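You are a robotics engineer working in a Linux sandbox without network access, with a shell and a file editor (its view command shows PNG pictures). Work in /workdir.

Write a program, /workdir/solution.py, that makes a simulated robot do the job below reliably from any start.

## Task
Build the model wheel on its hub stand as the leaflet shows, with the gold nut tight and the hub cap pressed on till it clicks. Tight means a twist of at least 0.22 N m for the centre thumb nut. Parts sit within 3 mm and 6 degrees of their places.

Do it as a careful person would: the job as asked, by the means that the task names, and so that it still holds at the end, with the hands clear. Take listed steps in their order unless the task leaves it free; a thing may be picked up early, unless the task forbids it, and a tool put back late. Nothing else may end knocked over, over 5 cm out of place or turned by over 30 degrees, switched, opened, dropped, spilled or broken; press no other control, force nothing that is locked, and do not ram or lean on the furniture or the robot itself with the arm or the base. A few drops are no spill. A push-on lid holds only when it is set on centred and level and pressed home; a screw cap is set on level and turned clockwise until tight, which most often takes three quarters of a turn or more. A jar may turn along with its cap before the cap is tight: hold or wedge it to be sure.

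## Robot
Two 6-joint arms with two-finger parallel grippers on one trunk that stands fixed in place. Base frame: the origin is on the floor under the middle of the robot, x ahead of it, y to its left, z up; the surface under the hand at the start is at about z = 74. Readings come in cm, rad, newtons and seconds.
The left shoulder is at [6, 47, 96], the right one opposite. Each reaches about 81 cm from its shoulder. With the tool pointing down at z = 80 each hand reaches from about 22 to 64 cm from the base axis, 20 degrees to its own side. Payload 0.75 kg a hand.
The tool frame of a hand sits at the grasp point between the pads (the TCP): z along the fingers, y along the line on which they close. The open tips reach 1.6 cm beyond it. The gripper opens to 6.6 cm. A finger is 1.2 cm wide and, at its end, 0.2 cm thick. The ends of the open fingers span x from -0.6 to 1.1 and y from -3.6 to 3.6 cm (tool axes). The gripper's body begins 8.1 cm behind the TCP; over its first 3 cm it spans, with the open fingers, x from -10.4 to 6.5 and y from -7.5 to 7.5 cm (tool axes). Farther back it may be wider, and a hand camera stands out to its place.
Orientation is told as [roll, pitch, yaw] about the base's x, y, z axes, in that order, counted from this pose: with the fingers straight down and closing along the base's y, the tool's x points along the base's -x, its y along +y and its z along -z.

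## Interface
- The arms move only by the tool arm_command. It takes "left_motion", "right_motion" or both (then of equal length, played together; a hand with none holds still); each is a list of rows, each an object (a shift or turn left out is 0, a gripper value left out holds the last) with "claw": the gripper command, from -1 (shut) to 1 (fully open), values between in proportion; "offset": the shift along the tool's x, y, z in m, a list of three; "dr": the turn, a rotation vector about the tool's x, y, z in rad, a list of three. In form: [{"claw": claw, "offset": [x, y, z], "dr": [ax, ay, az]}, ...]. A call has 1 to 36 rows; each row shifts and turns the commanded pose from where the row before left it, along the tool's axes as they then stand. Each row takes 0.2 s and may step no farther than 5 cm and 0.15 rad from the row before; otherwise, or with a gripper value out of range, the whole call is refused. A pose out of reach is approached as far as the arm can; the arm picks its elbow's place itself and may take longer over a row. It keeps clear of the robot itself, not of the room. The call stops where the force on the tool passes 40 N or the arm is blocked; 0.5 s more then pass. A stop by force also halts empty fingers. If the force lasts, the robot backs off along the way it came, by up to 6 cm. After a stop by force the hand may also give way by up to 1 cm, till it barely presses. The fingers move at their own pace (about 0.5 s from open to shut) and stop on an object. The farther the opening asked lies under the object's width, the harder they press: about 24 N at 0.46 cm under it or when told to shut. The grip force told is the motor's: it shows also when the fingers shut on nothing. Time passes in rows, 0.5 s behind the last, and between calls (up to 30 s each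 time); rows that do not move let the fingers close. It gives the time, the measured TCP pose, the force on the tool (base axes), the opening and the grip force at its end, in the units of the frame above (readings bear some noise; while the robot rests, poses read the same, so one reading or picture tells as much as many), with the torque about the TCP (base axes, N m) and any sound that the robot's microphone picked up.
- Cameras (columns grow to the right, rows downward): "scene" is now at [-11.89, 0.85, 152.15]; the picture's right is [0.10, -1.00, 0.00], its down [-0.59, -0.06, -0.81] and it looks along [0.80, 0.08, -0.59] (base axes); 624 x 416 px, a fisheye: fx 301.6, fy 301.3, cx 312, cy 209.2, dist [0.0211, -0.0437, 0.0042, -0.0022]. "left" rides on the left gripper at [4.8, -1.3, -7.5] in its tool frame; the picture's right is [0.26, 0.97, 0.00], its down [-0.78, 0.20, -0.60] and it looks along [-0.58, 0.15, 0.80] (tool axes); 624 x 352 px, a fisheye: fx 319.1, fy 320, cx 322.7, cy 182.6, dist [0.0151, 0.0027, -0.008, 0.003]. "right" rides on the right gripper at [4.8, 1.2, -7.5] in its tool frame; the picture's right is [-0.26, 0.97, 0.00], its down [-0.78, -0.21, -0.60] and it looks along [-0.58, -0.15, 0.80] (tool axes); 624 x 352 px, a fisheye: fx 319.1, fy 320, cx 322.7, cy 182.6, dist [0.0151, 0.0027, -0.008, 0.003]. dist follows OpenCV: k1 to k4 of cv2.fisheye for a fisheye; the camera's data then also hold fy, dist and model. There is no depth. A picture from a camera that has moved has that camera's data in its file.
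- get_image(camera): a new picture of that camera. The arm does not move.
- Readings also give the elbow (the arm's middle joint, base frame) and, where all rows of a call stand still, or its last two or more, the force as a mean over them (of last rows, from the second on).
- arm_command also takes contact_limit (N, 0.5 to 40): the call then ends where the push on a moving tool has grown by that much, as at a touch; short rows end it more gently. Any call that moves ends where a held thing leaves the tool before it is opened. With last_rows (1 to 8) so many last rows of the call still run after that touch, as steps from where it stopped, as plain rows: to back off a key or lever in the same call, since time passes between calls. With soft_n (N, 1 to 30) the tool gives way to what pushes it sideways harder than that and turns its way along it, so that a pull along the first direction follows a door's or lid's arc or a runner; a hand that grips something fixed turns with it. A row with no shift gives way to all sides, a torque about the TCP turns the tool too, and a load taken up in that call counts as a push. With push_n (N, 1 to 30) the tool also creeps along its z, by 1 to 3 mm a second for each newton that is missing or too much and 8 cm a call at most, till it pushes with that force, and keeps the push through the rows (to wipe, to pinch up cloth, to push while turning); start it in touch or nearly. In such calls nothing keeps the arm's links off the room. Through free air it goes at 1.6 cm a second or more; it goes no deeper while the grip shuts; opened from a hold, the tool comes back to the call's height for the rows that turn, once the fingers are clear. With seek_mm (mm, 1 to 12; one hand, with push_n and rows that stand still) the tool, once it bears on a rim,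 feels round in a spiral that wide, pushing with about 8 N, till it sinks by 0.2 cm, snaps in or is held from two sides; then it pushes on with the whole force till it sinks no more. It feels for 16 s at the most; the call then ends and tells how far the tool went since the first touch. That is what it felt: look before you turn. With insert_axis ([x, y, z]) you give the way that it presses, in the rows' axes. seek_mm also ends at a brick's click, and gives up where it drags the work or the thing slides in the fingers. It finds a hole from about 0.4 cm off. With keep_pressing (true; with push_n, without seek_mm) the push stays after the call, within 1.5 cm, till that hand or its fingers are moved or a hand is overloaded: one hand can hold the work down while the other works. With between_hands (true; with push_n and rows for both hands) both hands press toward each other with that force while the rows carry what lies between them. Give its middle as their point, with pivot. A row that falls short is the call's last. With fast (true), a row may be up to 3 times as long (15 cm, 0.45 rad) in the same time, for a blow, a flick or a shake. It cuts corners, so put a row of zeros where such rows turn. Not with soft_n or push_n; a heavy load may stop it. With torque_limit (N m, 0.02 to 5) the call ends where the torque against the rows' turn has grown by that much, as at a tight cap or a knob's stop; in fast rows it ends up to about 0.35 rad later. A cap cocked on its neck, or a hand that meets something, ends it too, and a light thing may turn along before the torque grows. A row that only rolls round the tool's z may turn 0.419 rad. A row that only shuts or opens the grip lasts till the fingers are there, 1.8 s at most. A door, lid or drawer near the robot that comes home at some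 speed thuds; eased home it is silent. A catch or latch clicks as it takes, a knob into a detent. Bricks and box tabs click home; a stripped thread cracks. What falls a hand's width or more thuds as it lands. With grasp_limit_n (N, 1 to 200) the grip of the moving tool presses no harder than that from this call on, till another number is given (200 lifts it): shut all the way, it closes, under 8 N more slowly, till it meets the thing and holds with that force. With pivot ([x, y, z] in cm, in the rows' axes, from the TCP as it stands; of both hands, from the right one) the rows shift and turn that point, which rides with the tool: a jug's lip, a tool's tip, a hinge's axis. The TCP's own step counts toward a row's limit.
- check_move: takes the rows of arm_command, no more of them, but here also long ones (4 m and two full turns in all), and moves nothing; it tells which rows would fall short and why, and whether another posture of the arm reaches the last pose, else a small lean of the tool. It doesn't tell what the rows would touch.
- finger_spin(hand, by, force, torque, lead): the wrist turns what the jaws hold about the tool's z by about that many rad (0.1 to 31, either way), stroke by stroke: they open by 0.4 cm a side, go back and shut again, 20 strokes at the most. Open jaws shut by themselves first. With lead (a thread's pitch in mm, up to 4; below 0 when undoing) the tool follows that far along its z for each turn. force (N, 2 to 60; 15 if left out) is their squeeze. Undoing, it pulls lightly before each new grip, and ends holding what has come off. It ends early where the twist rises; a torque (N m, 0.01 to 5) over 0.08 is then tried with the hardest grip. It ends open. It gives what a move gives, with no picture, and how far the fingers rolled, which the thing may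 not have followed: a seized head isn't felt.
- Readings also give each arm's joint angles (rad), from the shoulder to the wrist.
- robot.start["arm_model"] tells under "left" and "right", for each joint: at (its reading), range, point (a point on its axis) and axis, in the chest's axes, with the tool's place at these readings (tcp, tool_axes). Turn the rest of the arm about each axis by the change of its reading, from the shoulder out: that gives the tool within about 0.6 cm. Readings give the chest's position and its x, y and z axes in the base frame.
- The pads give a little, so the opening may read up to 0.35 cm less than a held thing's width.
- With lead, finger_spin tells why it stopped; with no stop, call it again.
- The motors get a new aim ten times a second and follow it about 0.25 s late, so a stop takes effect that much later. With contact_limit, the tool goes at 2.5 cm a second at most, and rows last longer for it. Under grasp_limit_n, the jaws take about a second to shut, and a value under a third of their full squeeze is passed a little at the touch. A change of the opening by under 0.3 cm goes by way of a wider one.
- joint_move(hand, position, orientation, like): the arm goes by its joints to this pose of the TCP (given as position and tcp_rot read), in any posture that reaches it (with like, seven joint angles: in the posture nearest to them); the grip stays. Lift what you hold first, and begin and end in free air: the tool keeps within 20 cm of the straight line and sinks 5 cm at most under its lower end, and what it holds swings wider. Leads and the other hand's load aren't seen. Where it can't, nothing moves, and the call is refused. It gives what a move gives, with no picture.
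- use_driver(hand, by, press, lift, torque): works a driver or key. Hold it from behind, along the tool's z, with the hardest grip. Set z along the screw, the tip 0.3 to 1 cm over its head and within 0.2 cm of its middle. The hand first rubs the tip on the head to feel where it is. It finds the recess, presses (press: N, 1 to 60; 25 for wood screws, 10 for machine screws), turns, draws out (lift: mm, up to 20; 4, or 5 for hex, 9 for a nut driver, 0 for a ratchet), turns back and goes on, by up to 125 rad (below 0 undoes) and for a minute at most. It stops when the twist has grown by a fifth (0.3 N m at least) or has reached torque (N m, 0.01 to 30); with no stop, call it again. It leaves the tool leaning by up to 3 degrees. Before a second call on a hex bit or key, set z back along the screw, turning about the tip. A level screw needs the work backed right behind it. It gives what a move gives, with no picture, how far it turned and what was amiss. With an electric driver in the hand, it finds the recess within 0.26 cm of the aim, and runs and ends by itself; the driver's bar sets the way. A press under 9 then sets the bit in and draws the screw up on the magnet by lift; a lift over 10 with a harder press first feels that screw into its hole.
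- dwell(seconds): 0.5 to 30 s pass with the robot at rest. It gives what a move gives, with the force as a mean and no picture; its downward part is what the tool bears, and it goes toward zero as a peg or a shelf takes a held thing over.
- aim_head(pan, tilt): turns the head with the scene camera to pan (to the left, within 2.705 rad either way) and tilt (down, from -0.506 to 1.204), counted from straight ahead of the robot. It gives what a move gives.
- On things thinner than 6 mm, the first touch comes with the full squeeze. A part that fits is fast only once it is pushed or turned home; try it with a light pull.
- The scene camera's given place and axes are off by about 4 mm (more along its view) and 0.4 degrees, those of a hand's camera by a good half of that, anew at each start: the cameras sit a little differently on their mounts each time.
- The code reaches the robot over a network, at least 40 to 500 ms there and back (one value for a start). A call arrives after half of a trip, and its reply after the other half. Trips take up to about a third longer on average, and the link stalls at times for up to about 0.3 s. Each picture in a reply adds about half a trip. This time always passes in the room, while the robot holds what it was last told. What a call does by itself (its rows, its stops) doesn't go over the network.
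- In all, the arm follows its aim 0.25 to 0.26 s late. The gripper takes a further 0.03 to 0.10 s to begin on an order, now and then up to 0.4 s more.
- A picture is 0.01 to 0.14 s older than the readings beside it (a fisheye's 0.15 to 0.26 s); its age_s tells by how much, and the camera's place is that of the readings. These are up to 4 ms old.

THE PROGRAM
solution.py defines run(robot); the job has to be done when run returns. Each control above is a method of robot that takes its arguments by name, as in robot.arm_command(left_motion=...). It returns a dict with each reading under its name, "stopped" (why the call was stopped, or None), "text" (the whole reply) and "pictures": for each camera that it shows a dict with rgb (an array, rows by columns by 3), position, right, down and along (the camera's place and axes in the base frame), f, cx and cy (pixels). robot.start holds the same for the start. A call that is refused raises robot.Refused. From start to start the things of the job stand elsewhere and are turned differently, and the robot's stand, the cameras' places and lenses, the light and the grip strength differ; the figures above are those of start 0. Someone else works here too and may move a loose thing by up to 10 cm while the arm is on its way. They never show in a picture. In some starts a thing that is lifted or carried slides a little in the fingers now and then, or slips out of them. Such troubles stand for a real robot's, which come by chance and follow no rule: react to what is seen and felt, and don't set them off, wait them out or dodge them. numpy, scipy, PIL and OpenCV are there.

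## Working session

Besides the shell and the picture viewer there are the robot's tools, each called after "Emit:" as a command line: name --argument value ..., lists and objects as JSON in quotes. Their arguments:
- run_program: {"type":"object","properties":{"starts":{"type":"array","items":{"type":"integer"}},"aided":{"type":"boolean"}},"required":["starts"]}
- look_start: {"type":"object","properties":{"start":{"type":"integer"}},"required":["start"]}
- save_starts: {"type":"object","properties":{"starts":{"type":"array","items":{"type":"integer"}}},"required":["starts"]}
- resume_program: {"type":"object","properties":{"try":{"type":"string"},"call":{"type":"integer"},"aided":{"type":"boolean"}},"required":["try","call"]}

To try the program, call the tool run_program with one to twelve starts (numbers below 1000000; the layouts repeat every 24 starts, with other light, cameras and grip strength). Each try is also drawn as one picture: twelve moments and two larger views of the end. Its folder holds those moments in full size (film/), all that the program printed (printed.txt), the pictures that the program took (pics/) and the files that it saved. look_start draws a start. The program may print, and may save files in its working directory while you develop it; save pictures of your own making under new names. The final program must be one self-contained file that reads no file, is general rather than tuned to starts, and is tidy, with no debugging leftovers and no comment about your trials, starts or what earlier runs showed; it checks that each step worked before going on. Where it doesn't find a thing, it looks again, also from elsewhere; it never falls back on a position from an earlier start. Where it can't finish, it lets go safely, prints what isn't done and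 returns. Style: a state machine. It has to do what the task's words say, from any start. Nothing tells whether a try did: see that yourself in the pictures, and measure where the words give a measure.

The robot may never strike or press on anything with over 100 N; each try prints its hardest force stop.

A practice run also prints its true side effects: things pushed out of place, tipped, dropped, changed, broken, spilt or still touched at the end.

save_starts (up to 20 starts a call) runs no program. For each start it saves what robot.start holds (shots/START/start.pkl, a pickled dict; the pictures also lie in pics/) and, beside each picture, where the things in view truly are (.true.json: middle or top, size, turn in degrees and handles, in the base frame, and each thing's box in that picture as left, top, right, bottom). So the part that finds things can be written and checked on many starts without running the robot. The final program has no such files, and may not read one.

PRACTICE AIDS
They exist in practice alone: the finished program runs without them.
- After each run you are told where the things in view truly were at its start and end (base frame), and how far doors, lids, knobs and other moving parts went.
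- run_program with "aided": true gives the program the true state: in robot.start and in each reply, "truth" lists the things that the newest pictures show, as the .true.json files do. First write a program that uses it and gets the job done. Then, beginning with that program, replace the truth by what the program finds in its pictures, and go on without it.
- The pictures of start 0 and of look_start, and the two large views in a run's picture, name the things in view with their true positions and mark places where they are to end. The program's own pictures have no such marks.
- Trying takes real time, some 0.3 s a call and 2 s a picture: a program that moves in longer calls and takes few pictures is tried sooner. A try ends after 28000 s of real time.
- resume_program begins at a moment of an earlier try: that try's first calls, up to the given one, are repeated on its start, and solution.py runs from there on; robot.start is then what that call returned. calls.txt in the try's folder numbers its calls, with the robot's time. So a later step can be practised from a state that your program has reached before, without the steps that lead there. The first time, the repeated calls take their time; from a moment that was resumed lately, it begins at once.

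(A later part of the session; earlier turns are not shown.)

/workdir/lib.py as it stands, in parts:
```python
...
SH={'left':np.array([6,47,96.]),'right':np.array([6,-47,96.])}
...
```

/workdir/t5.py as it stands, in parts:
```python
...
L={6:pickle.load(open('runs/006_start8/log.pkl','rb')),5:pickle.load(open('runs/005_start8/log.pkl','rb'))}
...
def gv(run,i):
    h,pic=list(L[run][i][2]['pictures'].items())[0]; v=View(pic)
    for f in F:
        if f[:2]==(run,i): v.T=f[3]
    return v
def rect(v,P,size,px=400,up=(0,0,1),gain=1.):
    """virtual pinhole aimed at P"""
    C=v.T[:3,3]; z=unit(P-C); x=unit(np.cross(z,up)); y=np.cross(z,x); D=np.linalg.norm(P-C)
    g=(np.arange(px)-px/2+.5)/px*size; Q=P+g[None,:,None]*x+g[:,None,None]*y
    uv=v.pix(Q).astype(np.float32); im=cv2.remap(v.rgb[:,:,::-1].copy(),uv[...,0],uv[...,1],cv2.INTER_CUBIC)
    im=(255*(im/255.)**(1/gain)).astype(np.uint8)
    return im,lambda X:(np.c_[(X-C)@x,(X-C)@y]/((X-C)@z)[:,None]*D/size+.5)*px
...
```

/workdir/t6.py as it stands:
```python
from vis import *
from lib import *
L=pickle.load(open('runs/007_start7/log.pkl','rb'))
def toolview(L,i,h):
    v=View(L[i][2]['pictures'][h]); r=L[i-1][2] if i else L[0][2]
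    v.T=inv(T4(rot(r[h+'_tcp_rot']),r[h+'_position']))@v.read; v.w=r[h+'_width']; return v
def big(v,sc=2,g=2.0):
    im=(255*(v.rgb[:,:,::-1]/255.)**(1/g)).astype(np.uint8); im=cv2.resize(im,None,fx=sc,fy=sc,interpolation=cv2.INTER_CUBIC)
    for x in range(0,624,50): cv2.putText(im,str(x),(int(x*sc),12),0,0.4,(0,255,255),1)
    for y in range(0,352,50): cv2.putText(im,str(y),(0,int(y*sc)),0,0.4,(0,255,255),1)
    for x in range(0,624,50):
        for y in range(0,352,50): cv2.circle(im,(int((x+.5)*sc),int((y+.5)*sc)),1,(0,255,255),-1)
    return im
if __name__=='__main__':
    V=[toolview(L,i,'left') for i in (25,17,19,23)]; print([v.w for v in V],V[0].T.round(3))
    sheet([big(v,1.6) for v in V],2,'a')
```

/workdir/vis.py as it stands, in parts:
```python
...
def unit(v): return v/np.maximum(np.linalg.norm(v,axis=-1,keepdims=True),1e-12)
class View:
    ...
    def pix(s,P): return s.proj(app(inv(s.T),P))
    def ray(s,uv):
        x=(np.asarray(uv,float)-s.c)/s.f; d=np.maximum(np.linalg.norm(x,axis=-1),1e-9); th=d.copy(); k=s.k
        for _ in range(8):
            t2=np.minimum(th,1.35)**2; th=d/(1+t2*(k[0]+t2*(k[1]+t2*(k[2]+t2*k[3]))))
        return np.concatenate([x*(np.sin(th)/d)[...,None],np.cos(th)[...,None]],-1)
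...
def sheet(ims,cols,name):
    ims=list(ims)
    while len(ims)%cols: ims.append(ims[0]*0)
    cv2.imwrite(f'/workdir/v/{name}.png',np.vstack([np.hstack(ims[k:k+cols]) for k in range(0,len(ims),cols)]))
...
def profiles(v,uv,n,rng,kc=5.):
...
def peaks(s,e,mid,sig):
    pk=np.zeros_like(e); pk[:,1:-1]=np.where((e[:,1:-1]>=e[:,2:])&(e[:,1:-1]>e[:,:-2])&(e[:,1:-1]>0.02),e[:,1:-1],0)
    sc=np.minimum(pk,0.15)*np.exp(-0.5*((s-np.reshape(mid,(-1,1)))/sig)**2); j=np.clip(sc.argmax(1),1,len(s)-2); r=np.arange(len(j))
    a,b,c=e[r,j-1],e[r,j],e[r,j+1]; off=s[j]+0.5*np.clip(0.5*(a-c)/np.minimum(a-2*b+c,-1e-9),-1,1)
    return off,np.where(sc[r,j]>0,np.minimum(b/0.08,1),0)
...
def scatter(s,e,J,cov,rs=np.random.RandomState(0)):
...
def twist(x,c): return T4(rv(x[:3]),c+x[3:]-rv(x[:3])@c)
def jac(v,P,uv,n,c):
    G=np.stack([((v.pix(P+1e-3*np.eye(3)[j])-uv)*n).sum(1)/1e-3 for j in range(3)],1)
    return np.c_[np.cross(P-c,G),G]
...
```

View /workdir/v/a.png

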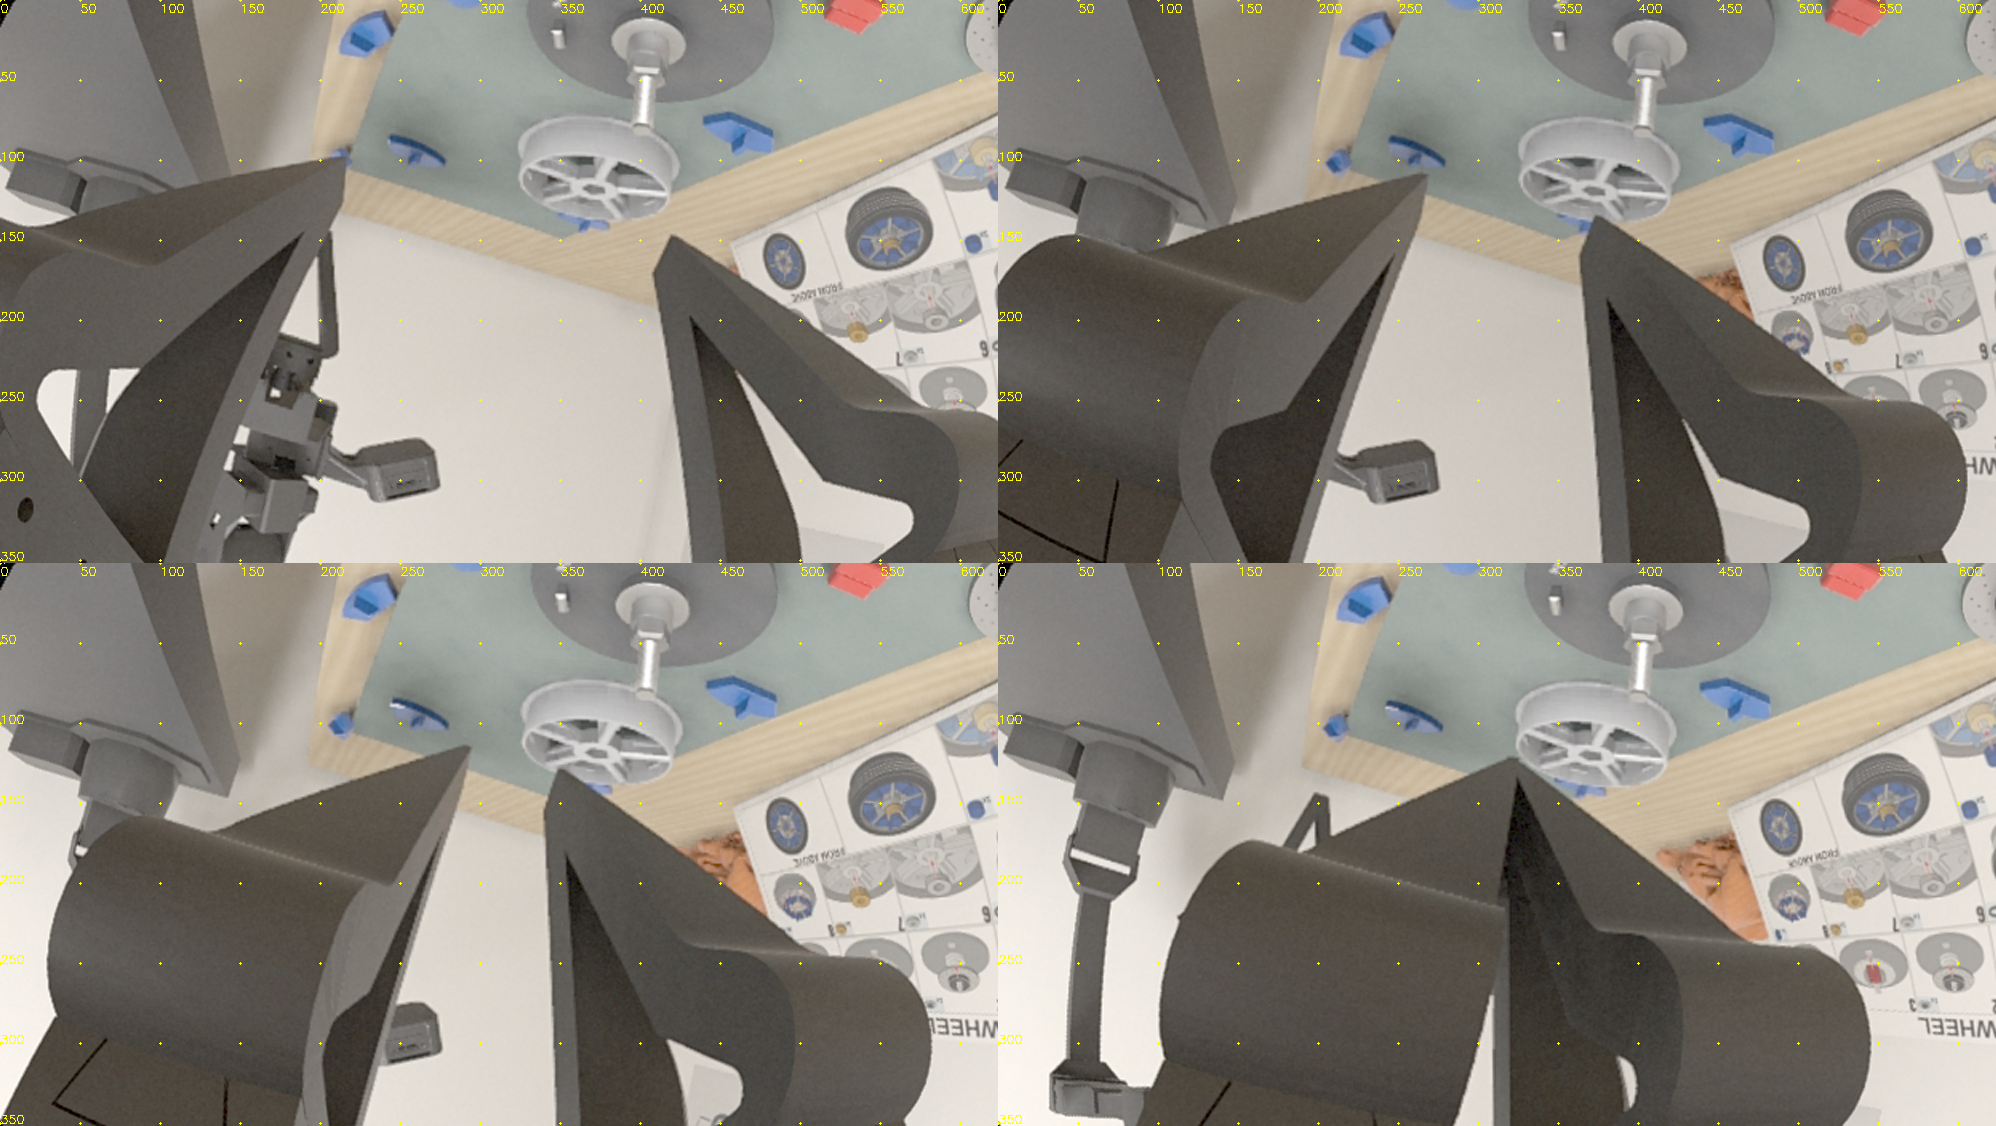

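View /workdir/v/b.png

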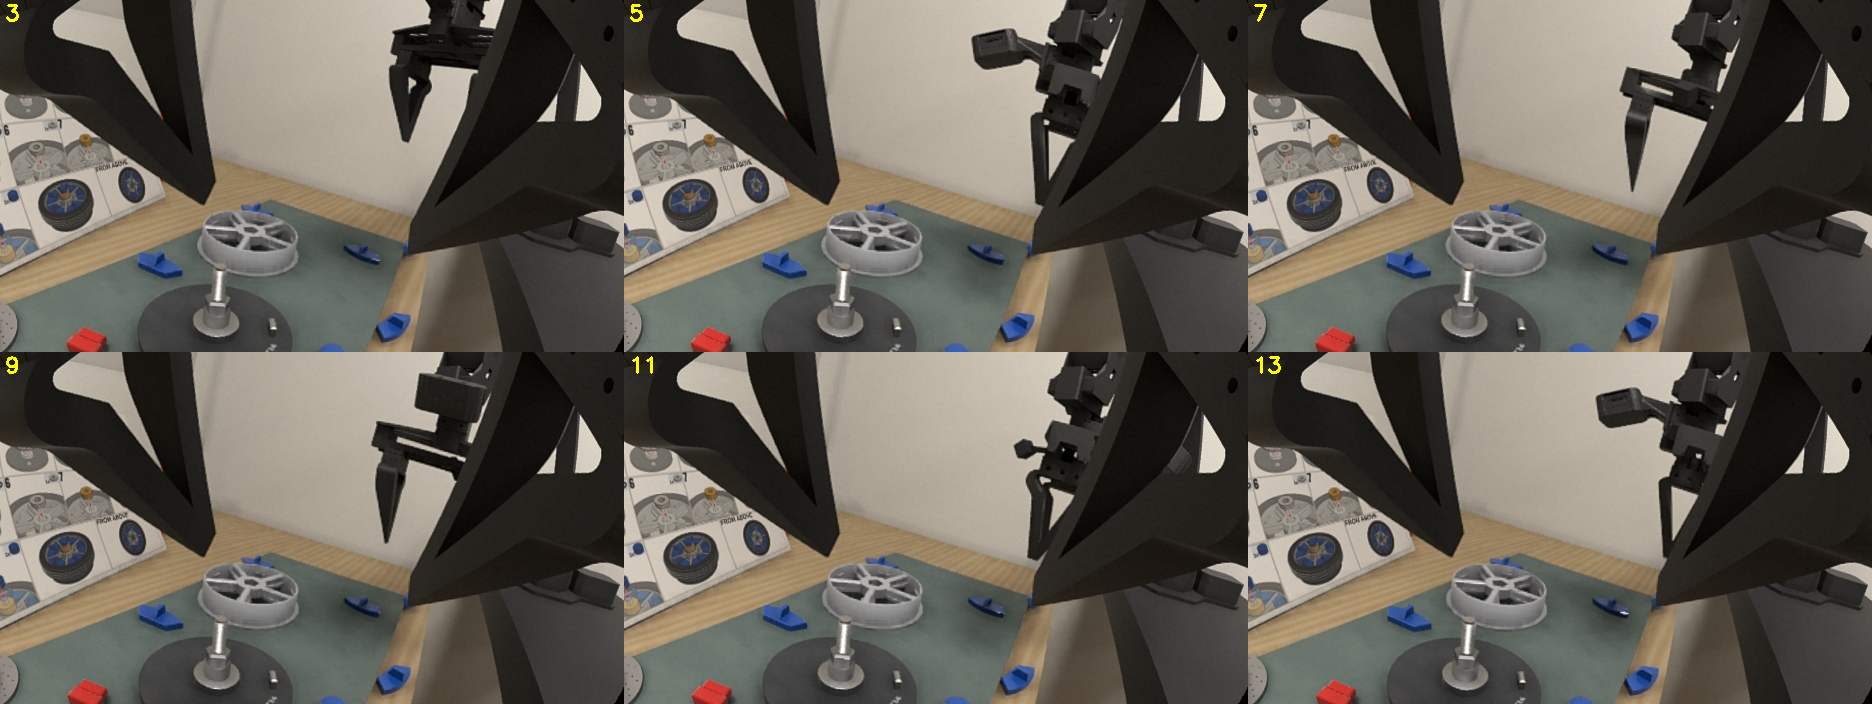

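```bash
cd /workdir && cat > t7.py <<'E'
from t6 import *
V=[toolview(L,i,'left') for i in (25,17,19,23)]
def tri(obs):
    A=np.zeros((3,3)); b=np.zeros(3); R=[]
    for k,s,uv in obs:
        v=V[k]; d=v.T[:3,:3]@v.ray((np.array(uv)+.5)/1.6-.5); c=v.T[:3,3].copy(); d[1]*=s; c[1]=c[1]*s-v.w/2
        M=np.eye(3)-np.outer(d,d); A+=M; b+=M@c; R.append((M,c))
    p=np.linalg.solve(A,b); return p.round(2),[round(float(np.linalg.norm(M@(p-c))),2) for M,c in R]
P=dict(Am=[(0,-1,(344,157)),(1,-1,(427,173)),(2,-1,(469,183)),(3,-1,(515,194))],Ap=[(0,1,(671,235)),(1,1,(597,216)),(2,1,(558,206)),(3,1,(517,195))],
B=[(0,-1,(343,201)),(1,-1,(423,212)),(0,1,(653,272)),(1,1,(582,256)),(2,1,(545,248))],
C=[(0,-1,(303,233)),(0,1,(691,316)),(1,1,(609,298)),(2,1,(565,287))],
D=[(0,1,(850,405)),(1,1,(745,393)),(2,1,(690,381)),(3,1,(603,368)),(0,-1,(150,265)),(1,-1,(305,301)),(2,-1,(390,320)),(3,-1,(504,345))],
E=[(0,1,(930,410)),(1,1,(850,395)),(2,1,(803,385)),(3,1,(744,377))],E2=[(1,-1,(160,258)),(2,-1,(215,268)),(3,-1,(306,287))],
F=[(1,-1,(60,238)),(2,-1,(140,252)),(3,-1,(255,277))],G=[(1,-1,(5,460)),(2,-1,(58,457)),(3,-1,(168,497))],
H=[(1,-1,(183,503)),(2,-1,(303,532)),(3,-1,(465,562))],I=[(0,1,(825,480)),(1,1,(720,475)),(2,1,(667,475)),(0,-1,(137,368)),(1,-1,(287,410))],
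J=[(0,1,(960,490)),(1,1,(863,490)),(2,1,(795,485)),(3,1,(685,490))],K=[(1,1,(968,490)),(2,1,(932,485)),(3,1,(872,480))])
for k,o in P.items(): print(k,*tri(o))
# far edge of pad: intersect with pad plane
for k,uv in [(0,(691,560)),(0,(672,410)),(1,(604,560))]:
    v=V[k]; d=v.T[:3,:3]@v.ray((np.array(uv)+.5)/1.6-.5); c=v.T[:3,3]; print((c+d*(v.w/2-c[1])/d[1]).round(2))
for i in (0,):
  for s in range(0,24,3):
    r=pickle.load(open(f'shots/{s}/start.pkl','rb'))
    print([toolview([(0,0,r)],0,h).T[:3,3].round(2) for h in SH],r['left_width'],[ (r['pictures'][h]['f'],r['pictures'][h]['cx'],r['pictures'][h]['cy']) for h in SH])
E
python t7.py
```

```text
Am [0.65 0.28 1.14] [0.01, 0.02, 0.01, 0.02]
Ap [ 0.56 -0.21  1.27] [0.01, 0.02, 0.01, 0.02]
B [-0.97  0.25  2.31] [0.24, 0.14, 0.05, 0.14, 0.22]
C [-0.32  0.26 -0.17] [0.28, 0.01, 0.11, 0.17]
D [ 1.49  0.68 -4.03] [0.02, 0.13, 0.07, 0.22, 0.23, 0.16, 0.13, 0.11]
E [ 1.96  1.7  -4.38] [0.03, 0.03, 0.02, 0.02]
E2 [ 1.6   2.55 -3.95] [0.06, 0.08, 0.04]
F [ 2.68  2.43 -5.25] [0.04, 0.02, 0.03]
G [ 1.39  2.89 -6.3 ] [0.19, 0.13, 0.1]
H [ 1.96  0.88 -6.43] [0.04, 0.04, 0.03]
I [ 0.35  0.93 -4.41] [0.05, 0.14, 0.1, 0.2, 0.03]
J [ 2.38  0.43 -5.98] [0.02, 0.0, 0.05, 0.04]
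K [ 2.49  2.07 -6.01] [0.07, 0.03, 0.06]
[-1.89  3.29 -4.45]
[-1.41  3.29 -1.67]
[-1.63  1.66 -4.64]
[array([ 4.78, -1.31, -7.59]), array([ 4.8 ,  1.23, -7.44])] 6.6 [(319.1, 322.7, 182.6), (319.1, 322.7, 182.6)]
[array([ 4.78, -1.22, -7.61]), array([ 4.75,  1.2 , -7.46])] 6.59 [(319.1, 322.7, 182.6), (319.1, 322.7, 182.6)]
[array([ 4.76, -1.25, -7.65]), array([ 4.79,  1.23, -7.46])] 6.61 [(319.1, 322.7, 182.6), (319.1, 322.7, 182.6)]
[array([ 4.72, -1.26, -7.65]), array([ 4.77,  1.24, -7.49])] 6.6 [(319.1, 322.7, 182.6), (319.1, 322.7, 182.6)]
[array([ 4.77, -1.26, -7.61]), array([ 4.73,  1.25, -7.46])] 6.6 [(319.1, 322.7, 182.6), (319.1, 322.7, 182.6)]
[array([ 4.74, -1.26, -7.66]), array([ 4.76,  1.25, -7.47])] 6.6 [(319.1, 322.7, 182.6), (319.1, 322.7, 182.6)]
[array([ 4.77, -1.23, -7.61]), array([ 4.77,  1.23, -7.49])] 6.6 [(319.1, 322.7, 182.6), (319.1, 322.7, 182.6)]
[array([ 4.73, -1.26, -7.64]), array([ 4.79,  1.26, -7.47])] 6.6 [(319.1, 322.7, 182.6), (319.1, 322.7, 182.6)]
```

```bash
cd /workdir && cat > t8.py <<'E'
from t6 import *
L6=pickle.load(open('runs/006_start8/log.pkl','rb'))
sets=[[toolview(L,i,'left') for i in (25,15,17,19,21,23)],[toolview(L6,i,'right') for i in (141,133,135,137,139)]]
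for s in range(24):
    r=pickle.load(open(f'shots/{s}/start.pkl','rb'))
    for h in SH: sets.append([toolview([(0,0,r)],0,h)])
G=dict(xa=0.6,za=1.6,ya=0.0,xb=-0.6,zb=1.6,t=0.2,xc=-1.0,xe=1.9,ye=2.1,ws=1.0)
def lines(G,v):
    g=type('g',(),G); out=[]
    for s in (1,-1):
        f=lambda *p:np.array([p[0],s*(p[1]+v.w*g.ws/2),p[2]])
        A,A2,B,C,E=f(g.xa,g.ya,g.za),f(g.xa,g.t,g.za),f(g.xb,g.ya,g.zb),f(g.xc,g.ya,-4),f(g.xe,g.ye,-4)
        segs=[(A2,E,np.linspace(0.04,0.75,24))]
        if s*v.T[1,3]<v.w/2-0.5 and v.w>1.2: segs+=[(A,B,np.linspace(.15,.85,8)),(B,C,np.linspace(0.04,0.8,24))]
        for a,b,t in segs: out.append(np.stack([a+(b-a)*t[:,None],np.tile(unit(b-a),(len(t),1))],1))
    o=np.concatenate(out); return o[:,0],o[:,1]
keys=list(G); X=[np.zeros(6) for s in sets]
for S in sets:
    for v in S: v.T0=v.T.copy()
sd=np.array([0.004]*3+[0.2]*3)
def setT(S,x):
    for v in S: v.T=twist(x,v.T0[:3,3])@v.T0
for it,rng in enumerate([25,20,20,8,8,5,5,3,3,2,2]):
    N=6*len(sets)+len(keys); H=np.zeros((N,N)); b=np.zeros(N); tot=[]
    for a,S in enumerate(sets):
        Js=[];Es=[];Jg=[]
        for v in S:
            P,D=lines(G,v); uv=v.pix(P); t=unit(v.pix(P+.01*D)-uv); n=np.c_[-t[:,1],t[:,0]]
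            s,e=profiles(v,uv,n,rng,1.); Es.append(e); Js.append(-jac(v,P,uv,n,v.T[:3,3]))
            Jg.append(np.stack([((v.pix(lines({**G,k:G[k]+.01},v)[0])-uv)*n).sum(1)/.01 for k in keys],1))
        e=np.concatenate(Es); J=np.concatenate(Js); Jg=np.concatenate(Jg)
        mid=J@scatter(s,e,J,np.diag(sd**2)) if rng>10 else 0
        off,w=peaks(s,e,mid,min(rng,8)*0.6); w=w/(1+((off-mid)/(0.3*min(rng,8)))**2); tot.append(abs(off))
        J=np.c_[J,Jg]; ix=np.r_[6*a:6*a+6,N-len(keys):N]; H[np.ix_(ix,ix)]+=J.T@(J*w[:,None]); b[ix]+=J.T@(w*off)
    pr=np.r_[np.tile(1/sd**2,len(sets)),np.full(len(keys),1/0.2**2)]
    x=np.linalg.solve(H+np.diag(pr),b-pr*np.r_[np.concatenate(X),np.zeros(len(keys))])
    for a,S in enumerate(sets): X[a]+=x[6*a:6*a+6]; setT(S,X[a])
    for j,k in enumerate(keys): G[k]+=x[N-len(keys)+j]
    print(it,np.median(np.concatenate(tot)).round(2),{k:round(float(x),3) for k,x in G.items()})
X=np.array(X); print(X[:2].round(3)); print(X[2::2].mean(0).round(3),X[3::2].mean(0).round(3),X.std(0).round(3))
print([round(float(np.median(t)),2) for t in tot])
ims=[]
for v in [sets[0][0],sets[0][2],sets[0][5],sets[1][1]]:
    im=big(v,1.6)
    for p in (v.pix(lines(G,v)[0])+.5)*1.6: cv2.circle(im,(int(p[0]),int(p[1])),1,(0,0,255),-1)
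    ims.append(im)
sheet(ims,2,'a')
pickle.dump([[v.T for v in S] for S in sets[:2]],open('fingercam.pkl','wb'))
E
python t8.py
```

```text
0 6.33 {'xa': 0.746, 'za': 2.073, 'ya': 0.121, 'xb': -0.451, 'zb': 1.903, 't': 0.054, 'xc': -1.24, 'xe': 2.092, 'ye': 2.191, 'ws': 1.018}
1 0.47 {'xa': 0.751, 'za': 2.143, 'ya': 0.182, 'xb': -0.421, 'zb': 2.144, 't': 0.014, 'xc': -1.399, 'xe': 2.131, 'ye': 2.117, 'ws': 1.013}
2 0.36 {'xa': 0.735, 'za': 2.22, 'ya': 0.207, 'xb': -0.447, 'zb': 2.24, 't': -0.015, 'xc': -1.485, 'xe': 2.141, 'ye': 2.093, 'ws': 1.014}
3 0.35 {'xa': 0.716, 'za': 2.28, 'ya': 0.216, 'xb': -0.476, 'zb': 2.303, 't': -0.028, 'xc': -1.533, 'xe': 2.136, 'ye': 2.102, 'ws': 1.018}
4 0.35 {'xa': 0.698, 'za': 2.33, 'ya': 0.221, 'xb': -0.502, 'zb': 2.353, 't': -0.034, 'xc': -1.568, 'xe': 2.129, 'ye': 2.116, 'ws': 1.022}
5 0.35 {'xa': 0.693, 'za': 2.355, 'ya': 0.232, 'xb': -0.515, 'zb': 2.378, 't': -0.048, 'xc': -1.594, 'xe': 2.13, 'ye': 2.115, 'ws': 1.022}
6 0.34 {'xa': 0.691, 'za': 2.373, 'ya': 0.24, 'xb': -0.523, 'zb': 2.394, 't': -0.058, 'xc': -1.609, 'xe': 2.129, 'ye': 2.117, 'ws': 1.022}
7 0.33 {'xa': 0.708, 'za': 2.349, 'ya': 0.255, 'xb': -0.508, 'zb': 2.368, 't': -0.072, 'xc': -1.607, 'xe': 2.138, 'ye': 2.109, 'ws': 1.015}
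8 0.34 {'xa': 0.726, 'za': 2.315, 'ya': 0.265, 'xb': -0.487, 'zb': 2.333, 't': -0.073, 'xc': -1.593, 'xe': 2.147, 'ye': 2.098, 'ws': 1.009}
9 0.33 {'xa': 0.759, 'za': 2.238, 'ya': 0.27, 'xb': -0.44, 'zb': 2.249, 't': -0.072, 'xc': -1.563, 'xe': 2.157, 'ye': 2.094, 'ws': 1.0}
10 0.33 {'xa': 0.79, 'za': 2.151, 'ya': 0.266, 'xb': -0.388, 'zb': 2.156, 't': -0.058, 'xc': -1.526, 'xe': 2.165, 'ye': 2.094, 'ws': 0.992}
[[ 0.01   0.011 -0.     0.257  0.29   0.172]
 [-0.009  0.009 -0.001 -0.015 -0.075  0.247]]
[ 0.009 -0.    -0.003 -0.011  0.061  0.073] [-0.009 -0.001  0.003 -0.005 -0.035 -0.083] [0.009 0.003 0.004 0.217 0.137 0.238]
[0.6, 0.77, 0.35, 0.25, 0.17, 0.28, 0.37, 0.27, 0.3, 0.28, 0.37, 0.28, 0.35, 0.25, 0.3, 0.25, 0.24, 0.33, 0.3, 0.28, 0.46, 0.22, 0.31, 0.27, 0.16, 0.37, 0.29, 0.28, 0.28, 0.25, 0.26, 0.27, 0.39, 0.32, 0.33, 0.2, 0.26, 0.38, 0.26, 0.34, 0.33, 0.21, 0.22, 0.34, 0.37, 0.33, 0.25, 0.25, 0.32, 0.3]
```

View /workdir/v/a.png

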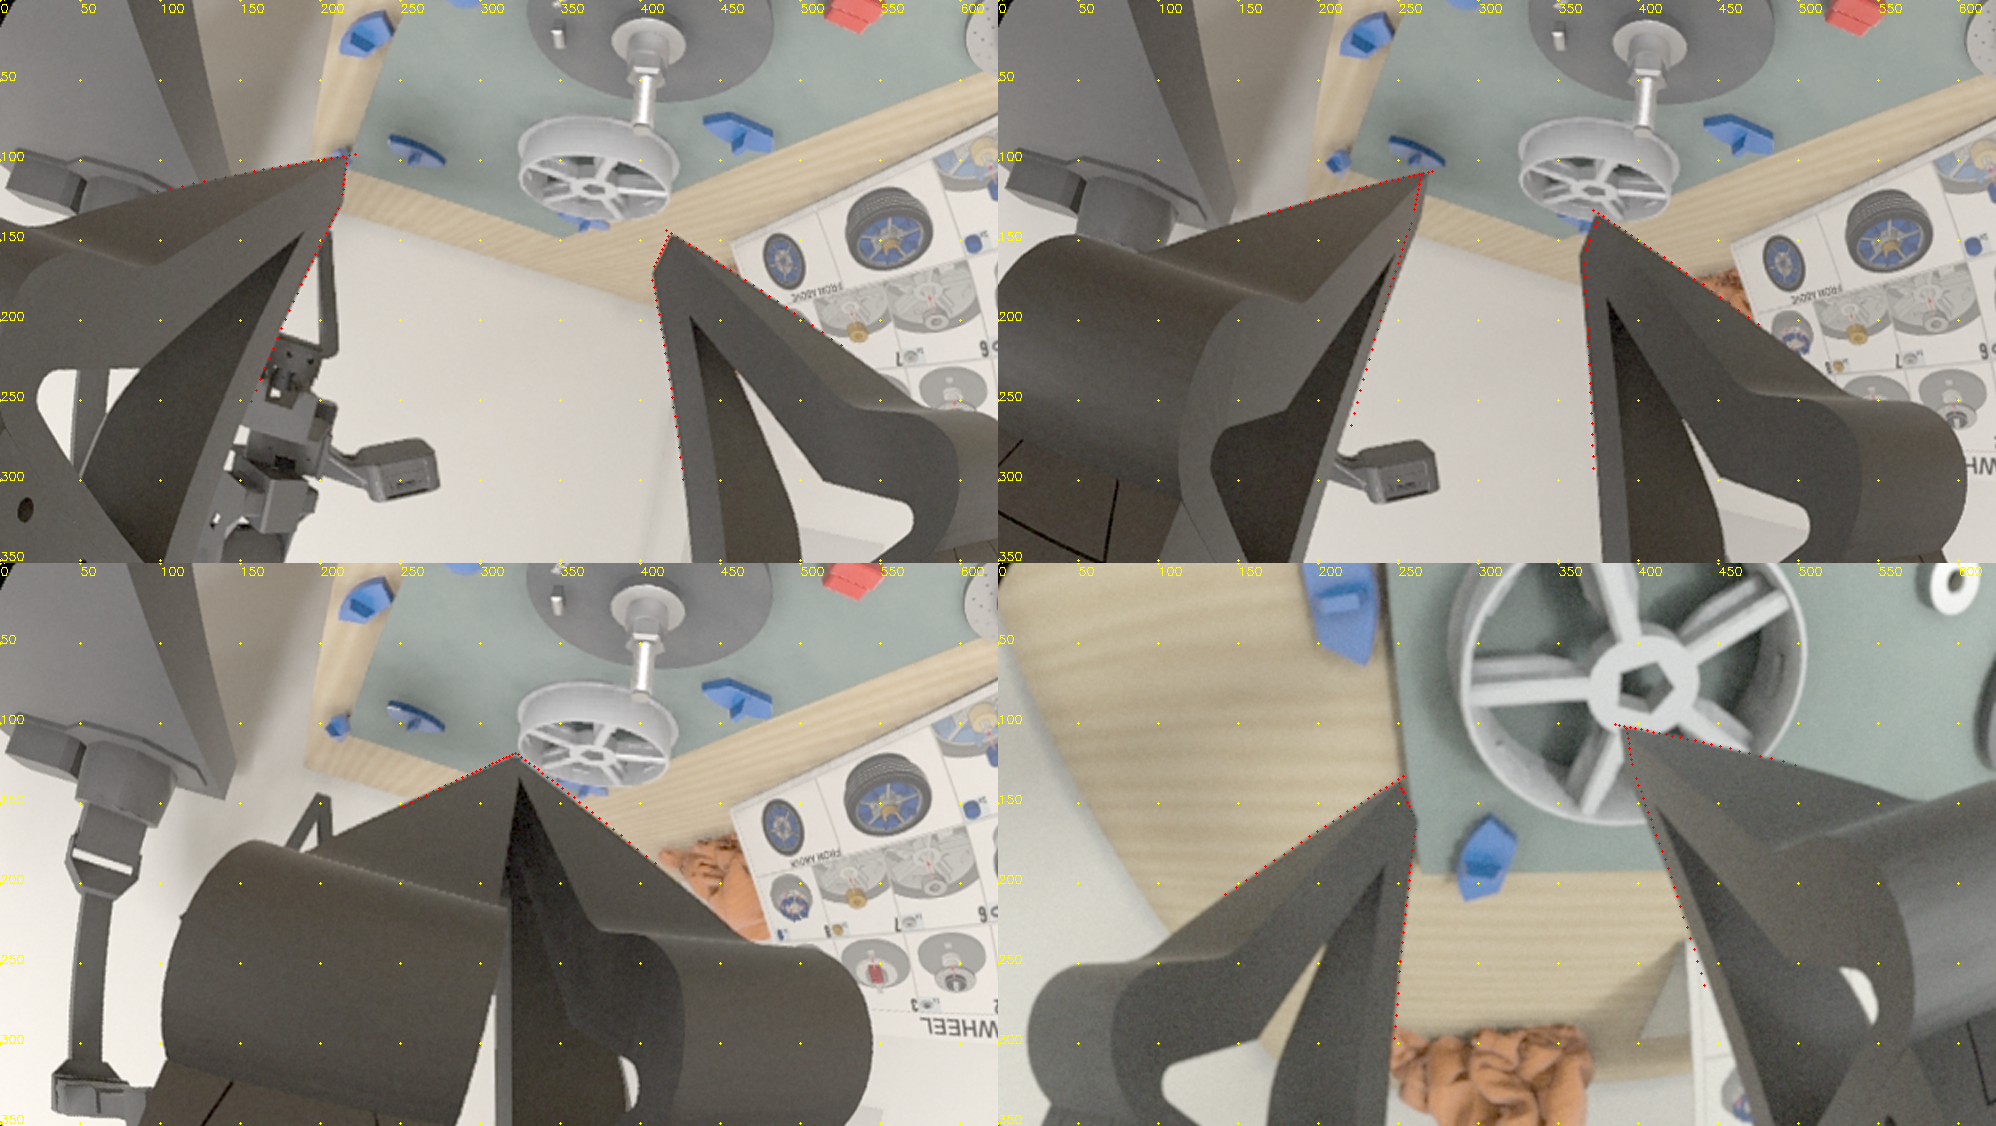

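```bash
cd /workdir && sed -i 's/xc=-1.0,xe/xc=-1.0,yc=0.2,xe/; s/f(g.xc,g.ya,-4)/f(g.xc,g.yc,-4)/; s/\[25,20,20,8,8,5,5,3,3,2,2\]/[25,20,20,12,8,8,8,8,5,5,5,5,5,3,3,3,3,2,2,2]/; s/np.full(len(keys),1\/0.2\*\*2)/np.array([1\/(0.2 if it>1 or k in ("xc","yc","xe","ye") else 0.002)**2 for k in keys])/' t8.py && python t8.py | tail -12
```

```text
12 0.11 {'xa': 1.06, 'za': 1.172, 'ya': 0.002, 'xb': 0.107, 'zb': 1.179, 't': 0.185, 'xc': -1.676, 'yc': 0.479, 'xe': 2.126, 'ye': 2.288, 'ws': 0.963}
13 0.11 {'xa': 1.062, 'za': 1.162, 'ya': 0.003, 'xb': 0.112, 'zb': 1.168, 't': 0.193, 'xc': -1.67, 'yc': 0.481, 'xe': 2.124, 'ye': 2.297, 'ws': 0.962}
14 0.1 {'xa': 1.063, 'za': 1.155, 'ya': 0.003, 'xb': 0.116, 'zb': 1.159, 't': 0.198, 'xc': -1.667, 'yc': 0.482, 'xe': 2.122, 'ye': 2.307, 'ws': 0.961}
15 0.1 {'xa': 1.065, 'za': 1.149, 'ya': 0.003, 'xb': 0.118, 'zb': 1.155, 't': 0.201, 'xc': -1.665, 'yc': 0.483, 'xe': 2.12, 'ye': 2.315, 'ws': 0.961}
16 0.1 {'xa': 1.066, 'za': 1.146, 'ya': 0.004, 'xb': 0.12, 'zb': 1.152, 't': 0.202, 'xc': -1.664, 'yc': 0.483, 'xe': 2.118, 'ye': 2.322, 'ws': 0.96}
17 0.1 {'xa': 1.064, 'za': 1.14, 'ya': 0.004, 'xb': 0.123, 'zb': 1.145, 't': 0.215, 'xc': -1.663, 'yc': 0.485, 'xe': 2.114, 'ye': 2.339, 'ws': 0.959}
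18 0.1 {'xa': 1.063, 'za': 1.136, 'ya': 0.004, 'xb': 0.124, 'zb': 1.141, 't': 0.225, 'xc': -1.665, 'yc': 0.487, 'xe': 2.111, 'ye': 2.349, 'ws': 0.959}
19 0.1 {'xa': 1.061, 'za': 1.135, 'ya': 0.004, 'xb': 0.124, 'zb': 1.14, 't': 0.232, 'xc': -1.669, 'yc': 0.49, 'xe': 2.108, 'ye': 2.36, 'ws': 0.959}
[[-0.004  0.005 -0.001  0.287  0.231  0.247]
 [ 0.003  0.004 -0.     0.019 -0.044  0.246]]
[-0.001 -0.    -0.001 -0.009  0.083  0.071] [-0.    -0.     0.001 -0.003 -0.068 -0.092] [0.002 0.002 0.002 0.216 0.139 0.226]
[0.22, 0.3, 0.08, 0.08, 0.08, 0.11, 0.1, 0.07, 0.13, 0.09, 0.11, 0.11, 0.1, 0.07, 0.09, 0.07, 0.08, 0.07, 0.11, 0.1, 0.12, 0.11, 0.1, 0.07, 0.09, 0.1, 0.08, 0.08, 0.08, 0.11, 0.07, 0.06, 0.09, 0.1, 0.13, 0.07, 0.09, 0.1, 0.09, 0.08, 0.1, 0.08, 0.13, 0.06, 0.1, 0.06, 0.1, 0.08, 0.09, 0.08]
```

```bash
cd /workdir && sed -i 's/^G=dict(.*/G=dict(xa=0.9,za=1.5,ya=0.0,xb=-0.07,zb=1.5,t=0.2,xc=-1.8,yc=0.48,xe=2.0,ye=2.35,ws=1.0)/; s/0.2 if it>1 or k in/1e-5 if k=="ws" else 0.2 if it>1 or k in/' t8.py && python t8.py | tail -7
cat > t9.py <<'E'
from t5 import *
P=np.array([54.3,-7.2,76.4]); ims=[rect(gv(*k),P,5,330,gain=1.4)[0] for k in [(6,108),(6,110),(6,112),(6,114),(6,117),(5,31),(5,67),(5,17),(6,95),(6,84)]]
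P=np.array([32.6,-32.4,76.0]); ims+=[rect(gv(5,46),P,9,330,gain=1.5)[0],rect(gv(5,48),P,9,330,gain=1.5)[0]]
P=np.array([40,-24.2,76.0]); ims+=[rect(gv(5,k),P,9,330,gain=1.5)[0] for k in (39,41,34)]
P=np.array([55.3,-35,76.0]); ims+=[rect(gv(6,k),P,9,330,gain=1.5)[0] for k in (93,97,99)]
P=np.array([42.3,-36.1,76.0]); ims+=[rect(gv(6,k),P,9,330,gain=1.5)[0] for k in (97,120)]
sheet(ims,5,'a')
for t in L[6][0][2]['truth']: print(t)
E
python t9.py
```

```text
17 0.1 {'xa': 0.907, 'za': 1.505, 'ya': 0.003, 'xb': -0.073, 'zb': 1.51, 't': 0.228, 'xc': -1.985, 'yc': 0.518, 'xe': 2.034, 'ye': 2.496, 'ws': 1.0}
18 0.1 {'xa': 0.903, 'za': 1.506, 'ya': 0.004, 'xb': -0.074, 'zb': 1.512, 't': 0.239, 'xc': -1.99, 'yc': 0.521, 'xe': 2.029, 'ye': 2.511, 'ws': 1.0}
19 0.1 {'xa': 0.902, 'za': 1.506, 'ya': 0.004, 'xb': -0.074, 'zb': 1.512, 't': 0.242, 'xc': -1.995, 'yc': 0.523, 'xe': 2.024, 'ye': 2.528, 'ws': 1.0}
[[-0.004  0.005 -0.001  0.296  0.188  0.255]
 [ 0.002  0.004 -0.     0.021  0.004  0.259]]
[-0.001 -0.    -0.001 -0.01   0.034  0.071] [-0.    -0.     0.001 -0.003 -0.019 -0.092] [0.002 0.002 0.002 0.225 0.123 0.234]
[0.23, 0.3, 0.08, 0.08, 0.08, 0.12, 0.09, 0.08, 0.13, 0.09, 0.1, 0.11, 0.08, 0.08, 0.09, 0.07, 0.09, 0.1, 0.09, 0.12, 0.13, 0.1, 0.11, 0.06, 0.1, 0.11, 0.07, 0.09, 0.1, 0.1, 0.08, 0.07, 0.09, 0.1, 0.13, 0.06, 0.08, 0.08, 0.1, 0.08, 0.1, 0.07, 0.13, 0.06, 0.11, 0.07, 0.11, 0.06, 0.08, 0.09]
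{'name': 'brake disc', 'centre': [52.0, 19.0, 76.0], 'size': [9.2, 9.2, 1.6], 'yaw': -90.0, 'tilt': 0, 'foot_top_z': [75.2, 76.8]}
{'name': 'brake caliper', 'centre': [54.3, -7.2, 76.4], 'size': [2.5, 2.8, 2.4], 'yaw': -131.0, 'tilt': 0, 'foot_top_z': [75.2, 77.5]}
{'name': 'wheel rim', 'centre': [53.5, -19.5, 77.0], 'size': [15.2, 15.2, 3.6], 'yaw': -166.0, 'tilt': 0, 'foot_top_z': [75.2, 78.8]}
{'name': 'model tyre', 'centre': [39.0, 31.0, 76.9], 'size': [18.4, 18.4, 3.4], 'yaw': -90.0, 'tilt': 0, 'foot_top_z': [75.2, 78.6]}
{'name': 'spacer collar', 'centre': [37.8, -14.2, 75.6], 'size': [3.6, 3.6, 0.9], 'yaw': -137.0, 'tilt': 0, 'foot_top_z': [75.2, 76.1]}
{'name': 'spoke insert', 'centre': [55.3, -35.0, 76.2], 'size': [2.8, 6.9, 2.1], 'yaw': -129.0, 'tilt': 0, 'foot_top_z': [75.2, 77.3]}
{'name': 'spoke insert', 'centre': [40.0, -24.2, 76.2], 'size': [2.8, 6.9, 2.1], 'yaw': -30.0, 'tilt': 0, 'foot_top_z': [75.2, 77.3]}
{'name': 'spoke insert', 'centre': [32.6, -32.4, 76.2], 'size': [2.8, 6.9, 2.1], 'yaw': -157.0, 'tilt': 0, 'foot_top_z': [75.2, 77.3]}
{'name': 'spoke insert', 'centre': [35.7, -43.4, 75.0], 'size': [2.8, 6.9, 2.1], 'yaw': -77.0, 'tilt': 0, 'foot_top_z': [74.0, 76.1]}
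{'name': 'spoke insert', 'centre': [42.3, -36.1, 76.2], 'size': [2.8, 6.9, 2.1], 'yaw': 62.0, 'tilt': 0, 'foot_top_z': [75.2, 77.3]}
{'name': 'centre thumb nut', 'centre': [31.0, -16.1, 75.8], 'size': [3.5, 3.5, 1.3], 'yaw': 81.0, 'tilt': 0, 'foot_top_z': [75.2, 76.5]}
{'name': 'hub cap', 'centre': [51.3, 26.8, 76.0], 'size': [2.5, 2.5, 1.6], 'yaw': -149.0, 'tilt': 0, 'foot_top_z': [75.2, 76.7]}
{'name': 'hub stand', 'centre': [41.5, 0.5, 79.4], 'size': [15.0, 15.0, 8.4], 'yaw': -90.0, 'tilt': 0, 'foot_top_z': [75.2, 83.6]}
{'name': 'wheel board', 'centre': [43.5, 0.5, 74.6], 'size': [82.0, 31.0, 1.2], 'yaw': -90.0, 'tilt': 0, 'foot_top_z': [74.0, 75.2]}
{'name': 'wheel leaflet', 'centre': [77.0, 0.4, 87.3], 'size': [42.0, 19.3, 26.5], 'yaw': -88.0, 'tilt': 0, 'foot_top_z': [74.0, 100.5]}
```

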